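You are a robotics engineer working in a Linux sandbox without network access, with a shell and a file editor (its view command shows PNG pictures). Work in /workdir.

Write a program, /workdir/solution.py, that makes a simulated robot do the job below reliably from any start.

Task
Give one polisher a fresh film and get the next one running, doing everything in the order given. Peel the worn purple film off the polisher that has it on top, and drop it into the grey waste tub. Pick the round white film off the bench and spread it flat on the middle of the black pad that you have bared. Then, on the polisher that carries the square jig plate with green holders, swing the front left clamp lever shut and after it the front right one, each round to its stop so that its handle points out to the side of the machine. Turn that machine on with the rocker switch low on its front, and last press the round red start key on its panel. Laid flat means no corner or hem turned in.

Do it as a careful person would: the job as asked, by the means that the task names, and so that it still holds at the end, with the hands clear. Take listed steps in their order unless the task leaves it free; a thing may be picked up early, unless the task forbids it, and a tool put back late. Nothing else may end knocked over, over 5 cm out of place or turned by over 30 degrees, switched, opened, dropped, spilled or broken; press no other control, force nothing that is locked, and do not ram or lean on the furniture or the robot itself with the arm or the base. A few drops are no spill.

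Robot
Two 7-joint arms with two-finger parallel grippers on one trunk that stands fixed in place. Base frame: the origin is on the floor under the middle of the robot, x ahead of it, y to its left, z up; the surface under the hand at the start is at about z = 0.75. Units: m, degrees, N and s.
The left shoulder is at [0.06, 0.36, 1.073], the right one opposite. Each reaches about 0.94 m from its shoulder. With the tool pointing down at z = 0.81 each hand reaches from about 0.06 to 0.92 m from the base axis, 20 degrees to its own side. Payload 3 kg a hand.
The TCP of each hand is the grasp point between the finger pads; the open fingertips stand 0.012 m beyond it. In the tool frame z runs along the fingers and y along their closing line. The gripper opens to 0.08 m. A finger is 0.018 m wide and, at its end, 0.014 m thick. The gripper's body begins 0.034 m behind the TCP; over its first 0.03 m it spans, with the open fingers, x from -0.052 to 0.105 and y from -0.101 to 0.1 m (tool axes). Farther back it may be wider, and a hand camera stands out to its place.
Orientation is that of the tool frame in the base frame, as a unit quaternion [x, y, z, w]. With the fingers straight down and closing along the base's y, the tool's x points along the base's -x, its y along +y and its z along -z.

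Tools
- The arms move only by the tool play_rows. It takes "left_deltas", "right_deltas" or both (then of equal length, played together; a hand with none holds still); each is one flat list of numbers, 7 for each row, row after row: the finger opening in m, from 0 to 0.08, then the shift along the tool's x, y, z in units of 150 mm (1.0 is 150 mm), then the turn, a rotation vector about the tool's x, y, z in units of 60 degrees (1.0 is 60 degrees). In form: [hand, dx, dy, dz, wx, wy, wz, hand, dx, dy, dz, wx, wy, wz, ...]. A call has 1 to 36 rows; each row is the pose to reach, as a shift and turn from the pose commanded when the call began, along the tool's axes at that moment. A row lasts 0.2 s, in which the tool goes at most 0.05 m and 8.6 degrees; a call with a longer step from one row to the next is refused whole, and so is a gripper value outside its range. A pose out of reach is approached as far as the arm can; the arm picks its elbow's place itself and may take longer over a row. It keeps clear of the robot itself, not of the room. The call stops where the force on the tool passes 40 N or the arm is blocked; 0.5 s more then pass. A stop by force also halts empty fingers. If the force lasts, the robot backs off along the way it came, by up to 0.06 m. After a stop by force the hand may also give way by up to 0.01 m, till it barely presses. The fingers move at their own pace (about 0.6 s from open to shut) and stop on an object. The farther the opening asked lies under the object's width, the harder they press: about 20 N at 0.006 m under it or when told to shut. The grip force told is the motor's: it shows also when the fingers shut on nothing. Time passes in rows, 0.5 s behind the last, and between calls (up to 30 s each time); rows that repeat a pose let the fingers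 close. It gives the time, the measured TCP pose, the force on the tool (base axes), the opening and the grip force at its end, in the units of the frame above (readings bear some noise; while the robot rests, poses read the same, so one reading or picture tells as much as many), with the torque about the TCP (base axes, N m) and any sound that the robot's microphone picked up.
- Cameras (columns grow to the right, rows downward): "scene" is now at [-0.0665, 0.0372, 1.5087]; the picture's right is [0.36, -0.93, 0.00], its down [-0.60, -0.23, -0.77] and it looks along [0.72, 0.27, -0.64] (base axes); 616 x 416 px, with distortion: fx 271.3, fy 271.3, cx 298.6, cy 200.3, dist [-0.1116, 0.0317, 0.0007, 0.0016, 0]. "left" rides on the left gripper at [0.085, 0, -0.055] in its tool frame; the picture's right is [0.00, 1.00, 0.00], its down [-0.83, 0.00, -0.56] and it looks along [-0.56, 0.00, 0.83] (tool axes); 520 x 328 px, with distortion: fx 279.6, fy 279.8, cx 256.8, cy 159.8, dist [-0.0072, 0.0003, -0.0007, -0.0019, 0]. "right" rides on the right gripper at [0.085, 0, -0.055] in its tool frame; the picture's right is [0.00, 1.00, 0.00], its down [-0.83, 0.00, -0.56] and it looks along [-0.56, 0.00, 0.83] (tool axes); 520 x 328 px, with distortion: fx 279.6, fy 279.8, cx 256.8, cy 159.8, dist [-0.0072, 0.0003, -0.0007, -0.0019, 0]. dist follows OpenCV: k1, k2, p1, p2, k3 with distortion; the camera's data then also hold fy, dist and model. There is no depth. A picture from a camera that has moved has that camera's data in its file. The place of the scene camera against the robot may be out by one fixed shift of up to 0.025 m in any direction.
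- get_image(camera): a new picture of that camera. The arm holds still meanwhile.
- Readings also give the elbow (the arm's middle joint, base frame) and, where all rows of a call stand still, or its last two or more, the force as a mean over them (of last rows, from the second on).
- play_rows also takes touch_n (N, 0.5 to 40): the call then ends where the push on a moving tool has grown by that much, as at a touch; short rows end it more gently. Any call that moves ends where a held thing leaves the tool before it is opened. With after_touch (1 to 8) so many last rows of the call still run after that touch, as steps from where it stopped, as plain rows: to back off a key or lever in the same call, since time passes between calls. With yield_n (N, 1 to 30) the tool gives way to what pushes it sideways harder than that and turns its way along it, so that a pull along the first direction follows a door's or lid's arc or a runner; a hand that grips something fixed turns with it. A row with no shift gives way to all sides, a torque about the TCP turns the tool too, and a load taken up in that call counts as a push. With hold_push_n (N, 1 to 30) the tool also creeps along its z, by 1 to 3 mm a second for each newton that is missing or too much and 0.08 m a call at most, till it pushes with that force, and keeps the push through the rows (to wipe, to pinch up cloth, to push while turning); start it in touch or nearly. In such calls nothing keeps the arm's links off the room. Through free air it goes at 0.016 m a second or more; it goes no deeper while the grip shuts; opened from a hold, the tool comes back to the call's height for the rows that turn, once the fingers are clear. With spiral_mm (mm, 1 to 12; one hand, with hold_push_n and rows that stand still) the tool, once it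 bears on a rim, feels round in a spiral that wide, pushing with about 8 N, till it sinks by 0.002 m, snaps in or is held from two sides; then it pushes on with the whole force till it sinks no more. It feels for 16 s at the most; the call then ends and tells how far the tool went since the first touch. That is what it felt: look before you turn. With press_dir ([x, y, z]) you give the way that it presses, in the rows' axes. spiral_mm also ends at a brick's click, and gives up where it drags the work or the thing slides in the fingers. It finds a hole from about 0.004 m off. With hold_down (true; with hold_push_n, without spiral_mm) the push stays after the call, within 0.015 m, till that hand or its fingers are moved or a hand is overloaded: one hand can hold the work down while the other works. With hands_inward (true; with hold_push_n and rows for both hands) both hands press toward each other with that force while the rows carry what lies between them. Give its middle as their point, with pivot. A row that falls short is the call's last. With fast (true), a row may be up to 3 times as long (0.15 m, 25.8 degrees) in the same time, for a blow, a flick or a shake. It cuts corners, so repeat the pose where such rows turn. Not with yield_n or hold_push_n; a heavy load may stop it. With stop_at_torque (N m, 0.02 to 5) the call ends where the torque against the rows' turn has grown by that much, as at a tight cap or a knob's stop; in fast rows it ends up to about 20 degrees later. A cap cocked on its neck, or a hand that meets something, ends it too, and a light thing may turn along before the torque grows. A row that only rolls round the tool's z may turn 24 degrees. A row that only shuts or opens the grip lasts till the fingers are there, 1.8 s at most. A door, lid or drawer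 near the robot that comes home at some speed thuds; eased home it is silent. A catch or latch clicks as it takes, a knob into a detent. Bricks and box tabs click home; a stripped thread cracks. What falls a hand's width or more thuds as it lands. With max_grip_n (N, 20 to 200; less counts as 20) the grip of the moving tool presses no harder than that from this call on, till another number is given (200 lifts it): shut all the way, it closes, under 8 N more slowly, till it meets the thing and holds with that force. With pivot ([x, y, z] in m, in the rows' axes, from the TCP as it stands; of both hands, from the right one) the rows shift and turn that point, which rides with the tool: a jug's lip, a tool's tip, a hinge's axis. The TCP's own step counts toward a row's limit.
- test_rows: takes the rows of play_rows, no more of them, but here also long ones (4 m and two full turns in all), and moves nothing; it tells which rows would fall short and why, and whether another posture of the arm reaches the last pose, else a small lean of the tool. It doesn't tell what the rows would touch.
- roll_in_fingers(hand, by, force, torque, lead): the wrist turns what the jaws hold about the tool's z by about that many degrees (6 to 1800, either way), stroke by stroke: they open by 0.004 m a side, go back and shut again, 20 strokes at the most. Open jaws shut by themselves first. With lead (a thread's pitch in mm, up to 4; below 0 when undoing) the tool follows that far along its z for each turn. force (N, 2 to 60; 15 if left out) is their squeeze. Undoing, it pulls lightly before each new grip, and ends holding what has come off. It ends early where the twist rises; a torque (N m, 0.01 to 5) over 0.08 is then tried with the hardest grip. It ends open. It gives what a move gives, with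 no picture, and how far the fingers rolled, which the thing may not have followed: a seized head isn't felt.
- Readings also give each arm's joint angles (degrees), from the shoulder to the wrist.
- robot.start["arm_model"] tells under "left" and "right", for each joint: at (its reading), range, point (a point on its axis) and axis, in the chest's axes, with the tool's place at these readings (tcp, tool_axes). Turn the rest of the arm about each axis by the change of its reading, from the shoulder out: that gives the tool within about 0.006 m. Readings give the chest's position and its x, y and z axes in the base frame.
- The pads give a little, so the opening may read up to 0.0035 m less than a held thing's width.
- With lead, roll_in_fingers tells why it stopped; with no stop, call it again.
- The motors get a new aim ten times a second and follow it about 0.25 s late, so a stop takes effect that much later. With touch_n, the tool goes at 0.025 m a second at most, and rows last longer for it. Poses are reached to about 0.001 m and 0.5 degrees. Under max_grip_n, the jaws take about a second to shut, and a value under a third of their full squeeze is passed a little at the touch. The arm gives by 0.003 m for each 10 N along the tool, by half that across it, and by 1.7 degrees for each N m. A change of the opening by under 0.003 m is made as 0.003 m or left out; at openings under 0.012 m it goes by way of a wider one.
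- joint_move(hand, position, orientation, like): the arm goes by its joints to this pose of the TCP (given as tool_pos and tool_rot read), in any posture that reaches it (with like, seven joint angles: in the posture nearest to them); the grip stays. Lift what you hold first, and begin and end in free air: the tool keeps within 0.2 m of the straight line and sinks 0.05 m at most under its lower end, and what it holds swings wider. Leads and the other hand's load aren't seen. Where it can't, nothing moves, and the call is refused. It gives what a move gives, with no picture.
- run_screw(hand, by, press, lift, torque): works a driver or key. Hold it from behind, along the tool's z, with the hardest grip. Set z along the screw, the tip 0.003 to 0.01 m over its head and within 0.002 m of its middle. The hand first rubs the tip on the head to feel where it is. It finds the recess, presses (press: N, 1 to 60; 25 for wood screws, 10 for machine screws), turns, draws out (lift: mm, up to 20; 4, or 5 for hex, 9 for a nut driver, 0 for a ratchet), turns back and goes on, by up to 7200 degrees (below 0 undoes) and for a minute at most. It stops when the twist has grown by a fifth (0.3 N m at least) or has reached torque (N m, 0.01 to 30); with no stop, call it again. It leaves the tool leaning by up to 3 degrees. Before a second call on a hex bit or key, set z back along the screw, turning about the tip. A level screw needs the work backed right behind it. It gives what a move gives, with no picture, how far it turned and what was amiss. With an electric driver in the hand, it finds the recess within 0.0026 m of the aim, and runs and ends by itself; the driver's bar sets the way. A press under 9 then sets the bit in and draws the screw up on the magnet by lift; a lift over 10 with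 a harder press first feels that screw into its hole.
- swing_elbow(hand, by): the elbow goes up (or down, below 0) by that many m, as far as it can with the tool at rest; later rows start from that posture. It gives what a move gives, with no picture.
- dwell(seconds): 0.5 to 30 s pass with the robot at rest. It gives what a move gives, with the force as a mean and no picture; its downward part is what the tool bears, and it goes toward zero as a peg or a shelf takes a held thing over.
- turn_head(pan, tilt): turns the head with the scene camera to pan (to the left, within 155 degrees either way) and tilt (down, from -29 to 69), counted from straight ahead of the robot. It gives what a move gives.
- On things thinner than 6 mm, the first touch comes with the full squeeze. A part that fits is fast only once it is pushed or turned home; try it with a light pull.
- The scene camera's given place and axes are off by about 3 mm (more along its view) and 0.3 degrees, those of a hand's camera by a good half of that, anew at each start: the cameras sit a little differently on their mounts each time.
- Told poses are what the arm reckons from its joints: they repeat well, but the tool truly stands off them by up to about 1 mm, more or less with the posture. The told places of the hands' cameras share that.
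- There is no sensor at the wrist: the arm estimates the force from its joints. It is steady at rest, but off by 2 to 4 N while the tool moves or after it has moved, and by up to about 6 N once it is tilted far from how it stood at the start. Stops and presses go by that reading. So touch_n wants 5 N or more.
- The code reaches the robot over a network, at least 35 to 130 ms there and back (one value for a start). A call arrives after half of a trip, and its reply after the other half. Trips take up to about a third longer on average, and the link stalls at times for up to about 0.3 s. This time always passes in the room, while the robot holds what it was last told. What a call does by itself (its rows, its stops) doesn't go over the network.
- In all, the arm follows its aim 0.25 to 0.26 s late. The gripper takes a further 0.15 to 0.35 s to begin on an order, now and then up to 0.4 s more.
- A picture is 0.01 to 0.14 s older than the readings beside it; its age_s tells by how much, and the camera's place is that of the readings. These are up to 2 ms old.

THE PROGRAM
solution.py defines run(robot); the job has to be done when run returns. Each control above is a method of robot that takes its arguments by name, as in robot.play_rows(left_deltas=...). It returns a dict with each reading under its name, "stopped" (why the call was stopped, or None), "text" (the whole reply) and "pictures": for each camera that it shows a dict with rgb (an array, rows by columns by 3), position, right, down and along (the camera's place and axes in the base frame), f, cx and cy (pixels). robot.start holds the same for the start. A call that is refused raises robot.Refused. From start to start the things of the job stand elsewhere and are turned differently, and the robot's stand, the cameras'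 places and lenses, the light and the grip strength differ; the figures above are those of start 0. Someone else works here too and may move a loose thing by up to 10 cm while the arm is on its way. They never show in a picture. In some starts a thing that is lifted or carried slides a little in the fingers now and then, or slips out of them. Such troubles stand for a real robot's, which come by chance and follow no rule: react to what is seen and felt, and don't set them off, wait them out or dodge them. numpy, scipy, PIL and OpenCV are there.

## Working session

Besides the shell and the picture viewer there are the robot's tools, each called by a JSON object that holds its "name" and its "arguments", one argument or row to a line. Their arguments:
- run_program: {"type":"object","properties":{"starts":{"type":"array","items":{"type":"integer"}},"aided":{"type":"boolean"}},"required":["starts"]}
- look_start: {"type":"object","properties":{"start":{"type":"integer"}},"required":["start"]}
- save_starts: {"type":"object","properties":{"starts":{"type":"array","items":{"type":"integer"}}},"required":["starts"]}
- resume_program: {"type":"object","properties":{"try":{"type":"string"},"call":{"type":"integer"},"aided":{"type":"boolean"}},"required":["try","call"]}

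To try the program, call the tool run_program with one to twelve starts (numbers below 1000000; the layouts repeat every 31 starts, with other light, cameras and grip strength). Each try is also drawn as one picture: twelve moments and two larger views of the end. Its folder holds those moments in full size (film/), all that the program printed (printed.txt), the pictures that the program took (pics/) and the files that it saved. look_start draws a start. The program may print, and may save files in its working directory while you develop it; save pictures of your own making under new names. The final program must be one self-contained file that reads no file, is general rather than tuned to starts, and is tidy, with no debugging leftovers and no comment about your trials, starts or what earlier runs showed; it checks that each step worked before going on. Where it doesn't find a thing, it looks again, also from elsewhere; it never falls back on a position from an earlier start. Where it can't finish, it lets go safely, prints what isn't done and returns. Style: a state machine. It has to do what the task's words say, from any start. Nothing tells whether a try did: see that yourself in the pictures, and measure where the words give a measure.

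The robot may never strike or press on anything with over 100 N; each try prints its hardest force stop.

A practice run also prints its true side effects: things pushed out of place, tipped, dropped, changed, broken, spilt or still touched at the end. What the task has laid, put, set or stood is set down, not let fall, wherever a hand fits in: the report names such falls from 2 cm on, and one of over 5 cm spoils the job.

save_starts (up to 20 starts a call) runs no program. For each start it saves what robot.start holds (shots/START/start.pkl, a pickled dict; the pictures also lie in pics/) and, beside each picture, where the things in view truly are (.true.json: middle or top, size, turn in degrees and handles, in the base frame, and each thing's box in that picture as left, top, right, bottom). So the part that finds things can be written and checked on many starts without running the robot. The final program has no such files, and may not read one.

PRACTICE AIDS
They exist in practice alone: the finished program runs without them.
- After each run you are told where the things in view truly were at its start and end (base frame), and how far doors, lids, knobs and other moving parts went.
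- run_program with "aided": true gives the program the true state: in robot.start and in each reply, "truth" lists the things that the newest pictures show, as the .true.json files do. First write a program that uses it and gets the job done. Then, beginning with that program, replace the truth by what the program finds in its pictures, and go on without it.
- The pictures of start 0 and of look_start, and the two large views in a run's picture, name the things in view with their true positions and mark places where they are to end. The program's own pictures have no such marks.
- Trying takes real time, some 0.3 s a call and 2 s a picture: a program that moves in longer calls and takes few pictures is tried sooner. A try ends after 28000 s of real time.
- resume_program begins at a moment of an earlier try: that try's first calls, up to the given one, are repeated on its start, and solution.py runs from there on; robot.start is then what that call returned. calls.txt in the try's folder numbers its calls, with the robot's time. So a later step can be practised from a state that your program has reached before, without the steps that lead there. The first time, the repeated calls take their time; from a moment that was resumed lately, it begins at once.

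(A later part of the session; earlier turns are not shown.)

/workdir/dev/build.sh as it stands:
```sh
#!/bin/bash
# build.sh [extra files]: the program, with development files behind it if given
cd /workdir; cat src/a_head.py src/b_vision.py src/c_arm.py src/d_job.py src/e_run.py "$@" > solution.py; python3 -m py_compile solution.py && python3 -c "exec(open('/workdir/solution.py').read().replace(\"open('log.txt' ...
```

```bash
cd /workdir; cat src/d_job.py
```

```text
# ---------------------------------------------------------------- the job

# The free lane in front of the polishers, and heights that clear their clamps and the tub.
LANE_X = -0.228
HIGH_Z = 1.135
LOW_Z = 0.93
RIGHT_REST = vec(0.42, -0.55, 1.25)

# The elbow stays up on all ways; it comes down for a touch on the bench, which that makes softer.
ELBOW_UP = [0, -30, 0, 130, 0, 85, 0]
ELBOW_HIGH_Z = 1.4
ELBOW_LOW_Z = 1.12

# Parts of a polisher in its own frame; a lever's angles are those of its handle.
Lever = collections.namedtuple("Lever", "pivot open shut")
LEFT_LEVER = Lever(vec(-0.094, 0.094, 1.056), 225.0, 110.0)
RIGHT_LEVER = Lever(vec(-0.094, -0.094, 1.056), 163.5, 278.5)
PAD_MIDDLE = vec(0.007, 0.003, PAD_Z)
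PAD_SPOTS = np.array([spot for spot in grid(span(0.072, 0.002), span(0.072, 0.002), [0]) if spot @ spot < 0.072 ** 2])
ROCKER = vec(FRONT_X, -0.086, 0.786)
START_KEY = vec(-0.151, -0.056, 0.87)
PANEL_IN = vec(0.905, 0, -0.426)
DISPLAYS = np.array([START_KEY + vec(0, 0.055 + across, 0) + up * PANEL_UP
                     for across, up in grid(span(0.054, 0.001), np.arange(0.029, 0.049, 0.001))])

# How well an outline has to fit: a film in plain sight, and one that is dented or lost in glare.
ROUND = 0.55
FAINT = 0.35

# In the tool's frame: the edge of the finger that presses, and where a pinched film shows.
PRESSING_EDGE = vec(-0.009, 0.045, 0.012)
AHEAD_OF_FINGERS = grid(np.linspace(0.016, 0.024, 5), span(0.006, 0.002), [0.005])


class State(enum.Enum):
    SURVEY = "find the two polishers"
    FIND_WORN = "find the purple film"
    PEEL = "peel the purple film off"
    FIND_TUB = "find the tub"
    DUMP = "drop the purple film into the tub"
    FIND_FRESH = "find the white film"
    PICK = "pick the white film up"
    LAY = "lay the white film on the pad"
    CENTRE = "spread the white film on the middle of the pad"
    LEFT_LEVER = "shut the front left lever"
    RIGHT_LEVER = "shut the front right lever"
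    SWITCH_ON = "turn the jig polisher on"
    START = "press its start key"
    DONE = "nothing"


class Job:
    """Each state has a method of its name that does the step, checks it and returns the next state.

    The left hand works the films, the rocker and the key; the right hand works the levers.
    A step that runs into trouble is tried again, from a new look where it needs one.
    """

    MOST_VISITS = 8
    AFTER_TROUBLE = {State.PEEL: State.FIND_WORN, State.DUMP: State.FIND_TUB, State.PICK: State.FIND_FRESH}

    def __init__(self, robot):
        self.robot = robot
        self.left, self.right = Arm(robot, "left"), Arm(robot, "right")
        self.visits = collections.Counter()
        self.first = self.second = self.tub = self.seat = self.film = None
        self.holding, self.smoothings = False, 0

    def run(self, state=State.SURVEY):
        while state is not State.DONE and self.visits[state] < self.MOST_VISITS:
            self.visits[state] += 1
            try:
                state = getattr(self, state.name.lower())()
            except (Trouble, self.robot.Refused) as trouble:
                print(f"Could not {state.value}: {trouble}.")
                state = self.AFTER_TROUBLE.get(state, state)
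        self.let_go()
        steps = list(State)
        undone = "; ".join(step.value for step in steps[steps.index(state):-1])
        print(f"Not done: {undone}." if undone else "The job is done.")

    def let_go(self):
        """Leave a film that is still in the hand on the pad, and take both hands clear."""
        try:
            self.empty_hand()
            if self.first is not None:
                self.park_right()
                self.park_left()
        except (Trouble, self.robot.Refused) as trouble:
            print(f"Could not take the hands clear: {trouble}.")

    # -- ways

    def upright(self, machine):
        return turn("z", machine[3]) @ DOWN

    def go(self, arm, machine, target, rotation, step=0.04):
        """Take a hand to a pose above the polisher or before it, by the free lane in front of it."""
        here, there = to_local(machine, arm.position), to_local(machine, target)
        over_here, over_there = here[0] > -0.2 and here[2] > 1.0, there[0] > -0.2 and there[2] > 1.0
        stops = []
        if here[2] < TUB_RIM_Z:
            arm.swing_elbow_to(ELBOW_HIGH_Z)
        if here[2] < (HIGH_Z if over_here else LOW_Z) - 0.02:
            stops.append(vec(here[0], here[1], HIGH_Z) if over_here else vec(LANE_X, here[1], LOW_Z))
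        if over_here != over_there:
            stops.append(vec(LANE_X, (here if over_here else there)[1], HIGH_Z))
        for stop in stops:
            point = to_base(machine, stop)
            arm.move(point, reaching_down(point, machine[3], 0.33), step, slack=0.015)
        arm.move(target, rotation, step)

    def park_left(self):
        self.go(self.left, self.first, to_base(self.first, vec(LANE_X, -0.05, 1.25)), DOWN)

    def park_right(self):
        self.go(self.right, self.second, RIGHT_REST, DOWN)

    def obstacles(self):
        """The tub, all that stands behind the polishers' front line, and the polishers' tops."""
        second = to_local(self.first, self.second[:3])[1]
        return [Box(self.tub, np.append(-TUB_HALF, -0.1), np.append(TUB_HALF, 0)),
                Box(self.first, vec(FRONT_X, -2, 0), vec(1, 2, 0.92)),
                Box(self.first, vec(FRONT_X + 0.02, -0.14, 0), vec(1, 2, 1.075)),
                Box(self.first, vec(FRONT_X + 0.02, -2, 0), vec(1, second + 0.16, 1.075))]

    def room_over(self, point):
        """The room that the upright hand has around it with its fingertips at this point."""
        return clearance(self.obstacles(), point + TIP_LENGTH * UP, self.upright(self.first))

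    # -- views

    def view_pad(self):
        self.go(self.left, self.first, to_base(self.first, PAD_MIDDLE + vec(-0.03, 0, 0.125)), self.upright(self.first))
        return self.left.look()

    def view_bench(self, across, height=1.12):
        above = to_base(self.first, vec(LANE_X, across, height))
        self.go(self.left, self.first, above, turn("z", self.first[3]) @ turn("y", 20) @ DOWN)
        return self.left.look()

    def view_panel(self):
        """Face the panel of the jig polisher with the left hand, and measure its place anew."""
        before = to_base(self.second, vec(-0.215, -0.02, 0.98))
        self.go(self.left, self.second, before, turn("z", self.second[3] + 5) @ turn("y", -35) @ DOWN)
        view = self.left.look()
        place, match = view.fit(view.brightness, PANEL, self.second + grid(span(0.015, 0.005), span(0.015, 0.005), [0], [0]), 0.005)
        if match < 0.6:
            raise Trouble("the panel of the polisher is not in sight")
        self.second = place
        return view

    def measure_polisher(self, arm, place, height, lean):
        """The place of a polisher, from the outline of its panel."""
        for back, across in ((0, 0), (0.03, -0.05), (0.03, 0.05)):
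            above = to_base(place, vec(LANE_X - 0.01 - back, across, height))
            self.go(arm, place, above, turn("z", place[3]) @ turn("y", lean) @ DOWN)
            view = arm.look()
            near = place + grid(span(0.06, 0.005), span(0.06, 0.005), [0], span(25, 5))
            found, match = view.fit(view.brightness, PANEL, near, 0.005)
            if match > 0.75:
                return found
        raise Trouble("the panel of the polisher is not in sight")

    def view_tub(self):
        """Look until nearly the whole rim of the tub shows; the view is from its side, past a held film."""
        across = -0.15 if self.tub is None else to_local(self.first, self.tub[:3])[1] + 0.13
        for aside in (0.13, -0.13, 0.2, 0):
            view = self.view_bench(across)
            near = grid(-0.3 + span(0.072, 0.006), across + span(0.33, 0.006), [TUB_RIM_Z], np.arange(0, 180, 7.5))
            near[:, :3] = to_base(self.first, near[:, :3])
            place, match = view.fit(view.rims, TUB, near, 0.006)
            if match > 0.66:
                self.tub = place
                return view
            across = np.clip(to_local(self.first, place[:3])[1] + aside, -0.5, 0.1)
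        raise Trouble("the tub is not in sight")

    def shows_tub_moved(self, view):
        place, _ = view.fit(view.rims, TUB, self.tub + grid(span(0.1, 0.006), span(0.1, 0.006), [0], [0]), 0.006)
        return np.linalg.norm((place - self.tub)[:2]) > 0.02

    def see_film(self, view, middle, half):
        """The best round outline within this much of a point of the bench or the pad, and how well it fits."""
        near = np.append(middle, 0) + grid(span(half[0], 0.008), span(half[1], 0.008), [0], [0])
        place, match = view.fit(view.brightness if middle[2] > TUB_RIM_Z else view.paleness, FILM, near, 0.008)
        return place[:3], match

    def see_on_pad(self, view):
        """The middle of a light film of any shape on the black pad, or None where that is bare."""
        points = self.seat + PAD_SPOTS
        light = view.sample(view.brightness, points) > np.log(125)
        return points[light].mean(axis=0) if light.mean() > 0.15 else None

    def shows_worn_held(self, view):
        return view.sample(view.purple, self.left.position + AHEAD_OF_FINGERS @ self.left.rotation.T).mean() > 0.3

    def shows_worn_in_tub(self, view):
        points = grid(span(0.16, 0.004), span(0.16, 0.004), [0])
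        purple = np.nan_to_num(view.sample(view.purple, to_base(self.tub, points))) > 0.5
        inside = (np.abs(points[:, :2]) < TUB_HALF + 0.003).all(axis=1)
        return purple[inside].sum() > 100 and purple[~inside].sum() < 20

    def displays_are_lit(self):
        view = self.view_panel()
        return np.nan_to_num(view.sample(view.red, to_base(self.second, DISPLAYS))).mean() > 0.1

    # -- handling a film

    def come_down(self, point):
        """Bring the left hand upright to just above a point of the bench."""
        above = vec(point[0], point[1], LOW_Z - 0.03)
        self.go(self.left, self.first, above, reaching_down(above, self.first[3], 0.33))
        self.left.move(point + 0.05 * UP, self.upright(self.first), step=0.02)

    def touch_film(self, spot, force):
        if spot[2] < TUB_RIM_Z:
            self.left.move(spot + 0.033 * UP, step=0.02)
            self.left.swing_elbow_to(ELBOW_LOW_Z)
        else:
            self.left.move(spot + 0.05 * UP)
        self.left.bear_on(spot, force)

    def slide(self, spot, offset):
        """Drag the film that lies under the fingertips."""
        self.touch_film(spot, 2.5)
        self.left.shift(offset, rows=int(np.linalg.norm(offset) / 0.004) + 2)
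        self.left.shift(0.025 * UP, rows=4)

    def smooth(self, spot):
        """Press on a crumpled film and draw it out to both sides."""
        self.smoothings += 1
        self.left.grip = 0.014
        self.touch_film(spot, 10)
        self.left.set_grip(0.04)
        self.left.set_grip(0.06)
        self.left.shift(0.04 * UP, rows=4)

    def make_room(self):
        """Slide the film along the bench to the nearest place where the hand fits over it."""
        slides = sorted(grid(span(0.1, 0.01), span(0.12, 0.01), [0]), key=np.linalg.norm)
        slide = next((slide for slide in slides if self.room_over(self.film + slide) > 0.018), None)
        if slide is None:
            raise Trouble("there is no room for the hand near the film")

        def merit(spot):
            return min(self.room_over(spot), self.room_over(spot + slide), 0.02) - 0.1 * np.linalg.norm(spot - self.film)

        offsets = grid(span(0.04, 0.01), span(0.04, 0.01), [0])
        spot = max(self.film + offsets[np.linalg.norm(offsets, axis=1) < 0.045], key=merit)
        self.left.grip = 0.01
        self.come_down(spot)
        self.slide(spot, slide)

    def stand_over_film(self):
        """Bring the left hand just above a film on the bench; False where that had to be slid clear first."""
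        if self.room_over(self.film) < 0.01:
            self.make_room()
            return False
        self.come_down(self.film)
        return True

    def drop_pose(self):
        """Low over the middle of the tub, with the fold of the film along its length."""
        yaws = sorted(span(90, 5), key=abs)
        for askew, height, yaw in itertools.product((35, 50, 90), (0.86, 0.88, 0.9, 0.94), yaws):
            if abs((self.first[3] + yaw - self.tub[3] + 90) % 180 - 90) > askew:
                continue
            position = vec(self.tub[0], self.tub[1], height)
            rotation = reaching_down(position, self.first[3] + yaw, 0.37)
            if clearance(self.obstacles(), position, rotation) > 0.012:
                return position, rotation
        raise Trouble("there is no room for the hand over the tub")

    def open_hand(self):
        self.left.set_grip(0.057)
        self.left.set_grip(OPEN)
        self.holding = False

    def empty_hand(self):
        """Lower a film that may be in the hand until its flaps touch the pad, and let it spring open there."""
        if self.holding:
            self.go(self.left, self.first, vec(*self.seat[:2], HIGH_Z), self.upright(self.first), 0.025)
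            self.left.move(self.seat + 0.038 * UP, step=0.012)
            self.open_hand()
        self.left.grip = OPEN

    # -- working a lever, the rocker and the key

    def lever_pose(self, lever, angle, gap=0.0, lift=0.0):
        """The shut fingers beside the handle of a lever at this angle, this gap short of touching it."""
        yaw = np.clip(angle - 180, -25, 60)
        along = turn("z", angle) @ vec(1, 0, 0)
        onward = np.sign(lever.shut - lever.open) * np.cross(UP, along)
        thickness = 0.009 + np.abs(onward @ turn("z", yaw)) @ vec(0.009, 0.015, 0)
        point = lever.pivot + 0.042 * along - (thickness + gap) * onward + lift * UP
        return to_base(self.second, point), turn("z", self.second[3] + yaw) @ DOWN

    def shut(self, lever):
        """Push a lever round until the fingers feel its stop, and check that this is where it should be."""
        way = np.sign(lever.shut - lever.open)

        def pose(past, gap=0.0):
            return self.lever_pose(lever, lever.shut + past * way, gap)

        self.right.grip = 0.0
        self.go(self.right, self.second, *self.lever_pose(lever, lever.open, 0.009, 0.07))
        self.right.move(*self.lever_pose(lever, lever.open, 0.009), step=0.015, touch_n=12)
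        reply = self.right.follow([pose(past) for past in np.linspace(-abs(lever.shut - lever.open), -15, 13)])
        if not reply["stopped"]:
            reply = self.right.follow([pose(past) for past in span(15, 5)], touch_n=10)
        past = min(np.arange(-115, 30), key=lambda past: np.linalg.norm(pose(past)[0] - self.right.position))
        self.right.move(*pose(past, 0.007), step=0.01)
        self.right.move(self.right.position + 0.07 * UP, step=0.02)
        if not reply["stopped"] or abs(past) > 9:
            raise Trouble("the lever did not come to its stop")

    def finger_pose(self, point, yaw):
        """The leaning left hand with the edge of one finger at this point of the jig polisher."""
        rotation = turn("z", self.second[3] + yaw) @ turn("y", -35) @ DOWN
        return to_base(self.second, point) - rotation @ PRESSING_EDGE, rotation

    def press(self, point, way, force):
        """Press with one finger until it feels this force, and draw back."""
        ready, before = point - 0.02 * way, vec(-0.21, -0.07, 0.89)
        yaw = max((10, 15, 20, 25), key=lambda yaw: min(clearance(self.obstacles()[:1], *self.finger_pose(ready, yaw)), 0.025))
        self.left.move(*self.finger_pose(before, yaw))
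        self.left.move(*self.finger_pose(ready, yaw), step=0.02)
        self.left.follow([self.finger_pose(point + 0.012 * way, yaw)], 0.004, touch_n=force)
        self.left.move(*self.finger_pose(ready, yaw), step=0.02)
        self.left.move(*self.finger_pose(before + 0.03 * UP, yaw))

    # -- states

    def survey(self):
        worn = jig = None
        for pan in (None, 10, 35, -15):
            if pan is None and self.visits[State.SURVEY] == 1:
                picture = self.robot.start["pictures"]["scene"]
            else:
                self.robot.turn_head(pan=pan or 20, tilt=38)
                picture = self.robot.get_image(camera="scene")["pictures"]["scene"]
            view = View(picture)
            films = [middle for middle, area, _ in view.patches(view.purple, PAD_Z) if 0.006 < area < 0.03]
            jigs = [middle for middle, area, width in view.patches(view.green, JIG_Z, 9) if area > 0.003 and width < 0.16]
            worn, jig = films[0] if films else worn, jigs[0] if jigs else jig
            self.right.move(RIGHT_REST, DOWN)
            if worn is not None and jig is not None:
                self.second = vec(jig[0], jig[1], 0, 0)
                self.first = self.measure_polisher(self.left, vec(worn[0] - 0.02, worn[1] - 0.01, 0, 0), 1.13, 10)
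                return State.FIND_WORN
            self.left.move(RIGHT_REST * vec(1, -1.3, 1), DOWN)
        raise Trouble("the purple film or the green holders are not in sight")

    def find_worn(self):
        self.empty_hand()
        view = self.view_pad()
        if self.seat is None:
            middle = to_base(self.first, PAD_MIDDLE)
            film, match = self.see_film(view, middle, (0.008, 0.008))
            self.seat = film if match > ROUND and np.linalg.norm(film - middle) < 0.012 else middle
        for film, area, _ in view.patches(view.purple, PAD_Z):
            if area > 0.003 and np.linalg.norm(film - self.seat) < 0.06:
                self.film = self.seat + np.clip(film - self.seat, -0.025, 0.025)
                return State.PEEL
        if self.shows_worn_in_tub(self.view_tub()):
            return State.FIND_FRESH
        for across in (0.0, -0.25):
            view = self.view_bench(across)
            for film, area, _ in view.patches(view.purple, BENCH_Z):
                if area > 0.003 and to_local(self.first, film)[0] < FRONT_X:
                    self.film = film
                    return State.PEEL
        raise Trouble("the purple film is not in sight")

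    def peel(self):
        """Gather the film into a fold between the fingertips, pinch that and lift it off."""
        if self.film[2] < TUB_RIM_Z and not self.stand_over_film():
            return State.FIND_WORN
        self.touch_film(self.film, min(7 + 3 * self.visits[State.PEEL], 19))
        self.holding = True
        self.left.set_grip(0.04)
        self.left.set_grip(0.0)
        self.left.shift(0.035 * UP, rows=5)
        return State.FIND_TUB

    def find_tub(self):
        return State.DUMP if self.shows_worn_held(self.view_tub()) else State.FIND_WORN

    def dump(self):
        position, rotation = self.drop_pose()
        self.left.move(position + 0.15 * UP, rotation, slack=0.015)
        view = self.left.look()
        if not self.shows_worn_held(view):
            return State.FIND_WORN
        if self.visits[State.DUMP] < 3 and self.shows_tub_moved(view):
            return State.FIND_TUB
        self.left.move(position, rotation, step=0.025)
        self.open_hand()
        self.left.move(position + 0.15 * UP, rotation, slack=0.015)
        return State.FIND_FRESH if self.shows_worn_in_tub(self.view_tub()) else State.FIND_WORN

    def find_fresh(self):
        self.empty_hand()
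        best = FAINT
        for across, height in ((-0.08, 1.08), (0.08, 1.08), (-0.25, 1.08), (0.0, 0.96)):
            view = self.view_bench(across, height)
            film, match = self.see_film(view, to_base(self.first, vec(-0.29, across, BENCH_Z)), (0.11, 0.3))
            if match > best:
                self.film, best = film, match
            if best > ROUND:
                return State.PICK
        if self.see_on_pad(self.view_pad()) is not None:
            return State.CENTRE
        if best > FAINT:
            return State.PICK
        raise Trouble("the white film is not in sight")

    def pick(self):
        """Gather the film into an arch wide enough not to crease it, which holds by its own spring."""
        if not self.stand_over_film():
            return State.FIND_FRESH
        film, match = self.see_film(self.left.look(), self.film, (0.024, 0.024))
        if match < FAINT or self.room_over(film) < 0.005:
            return State.FIND_FRESH
        force = min(3 + self.visits[State.PICK], 8)
        self.left.grip = 0.072
        self.touch_film(film, force)
        self.holding = True
        self.left.narrow_to(0.064)
        self.left.shift((force - 2) * GIVE * UP)
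        self.left.narrow_to(0.052)
        self.left.shift(0.003 * UP, 0.042)
        self.left.shift(0.003 * UP, 0.03)
        self.left.shift(0.022 * UP, rows=3)
        if self.see_film(self.left.look(), film, (0.024, 0.024))[1] < ROUND:
            return State.LAY
        self.open_hand()
        raise Trouble("the film stayed on the bench")

    def lay(self):
        self.empty_hand()
        return State.CENTRE

    def centre(self):
        view, visit = self.view_pad(), self.visits[State.CENTRE]
        film, match = self.see_film(view, self.seat, (0.056, 0.056))
        if match < ROUND:
            film = self.see_on_pad(view)
        if film is None:
            return State.FIND_FRESH
        off = np.linalg.norm(film - self.seat)
        if match < ROUND and off < 0.02 and self.smoothings < 2:
            self.smooth(film)
            return State.CENTRE
        if off > 0.001 + 0.002 * visit:
            self.left.grip = 0.06
            self.slide((film + self.seat) / 2, self.seat - film)
            return State.CENTRE
        self.park_left()
        self.left.take_posture(ELBOW_UP)
        return State.LEFT_LEVER

    def left_lever(self):
        self.second = self.measure_polisher(self.right, self.second, 1.08, 0)
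        self.shut(LEFT_LEVER)
        return State.RIGHT_LEVER

    def right_lever(self):
        self.shut(RIGHT_LEVER)
        return State.SWITCH_ON

    def switch_on(self):
        self.park_right()
        self.go(self.left, self.second, to_base(self.second, vec(-0.22, -0.02, HIGH_Z)), turn("y", -10) @ DOWN)
        self.left.grip = OPEN
        if not self.displays_are_lit():
            self.press(ROCKER, vec(1, 0, 0), 7 + self.visits[State.SWITCH_ON])
            if not self.displays_are_lit():
                raise Trouble("the displays stay dark")
        self.left.clicked = False
        return State.START

    def start(self):
        """The key clicks as it takes, and is not pressed again after that."""
        if not self.left.clicked:
            self.press(START_KEY, PANEL_IN, 5 + self.visits[State.START])
        if not self.left.clicked:
            self.view_panel()
            raise Trouble("the key did not click")
        return State.DONE
```

```bash
cd /workdir; cp -r src src_v4; dev/build.sh dev/log.py
```

```text
built
```

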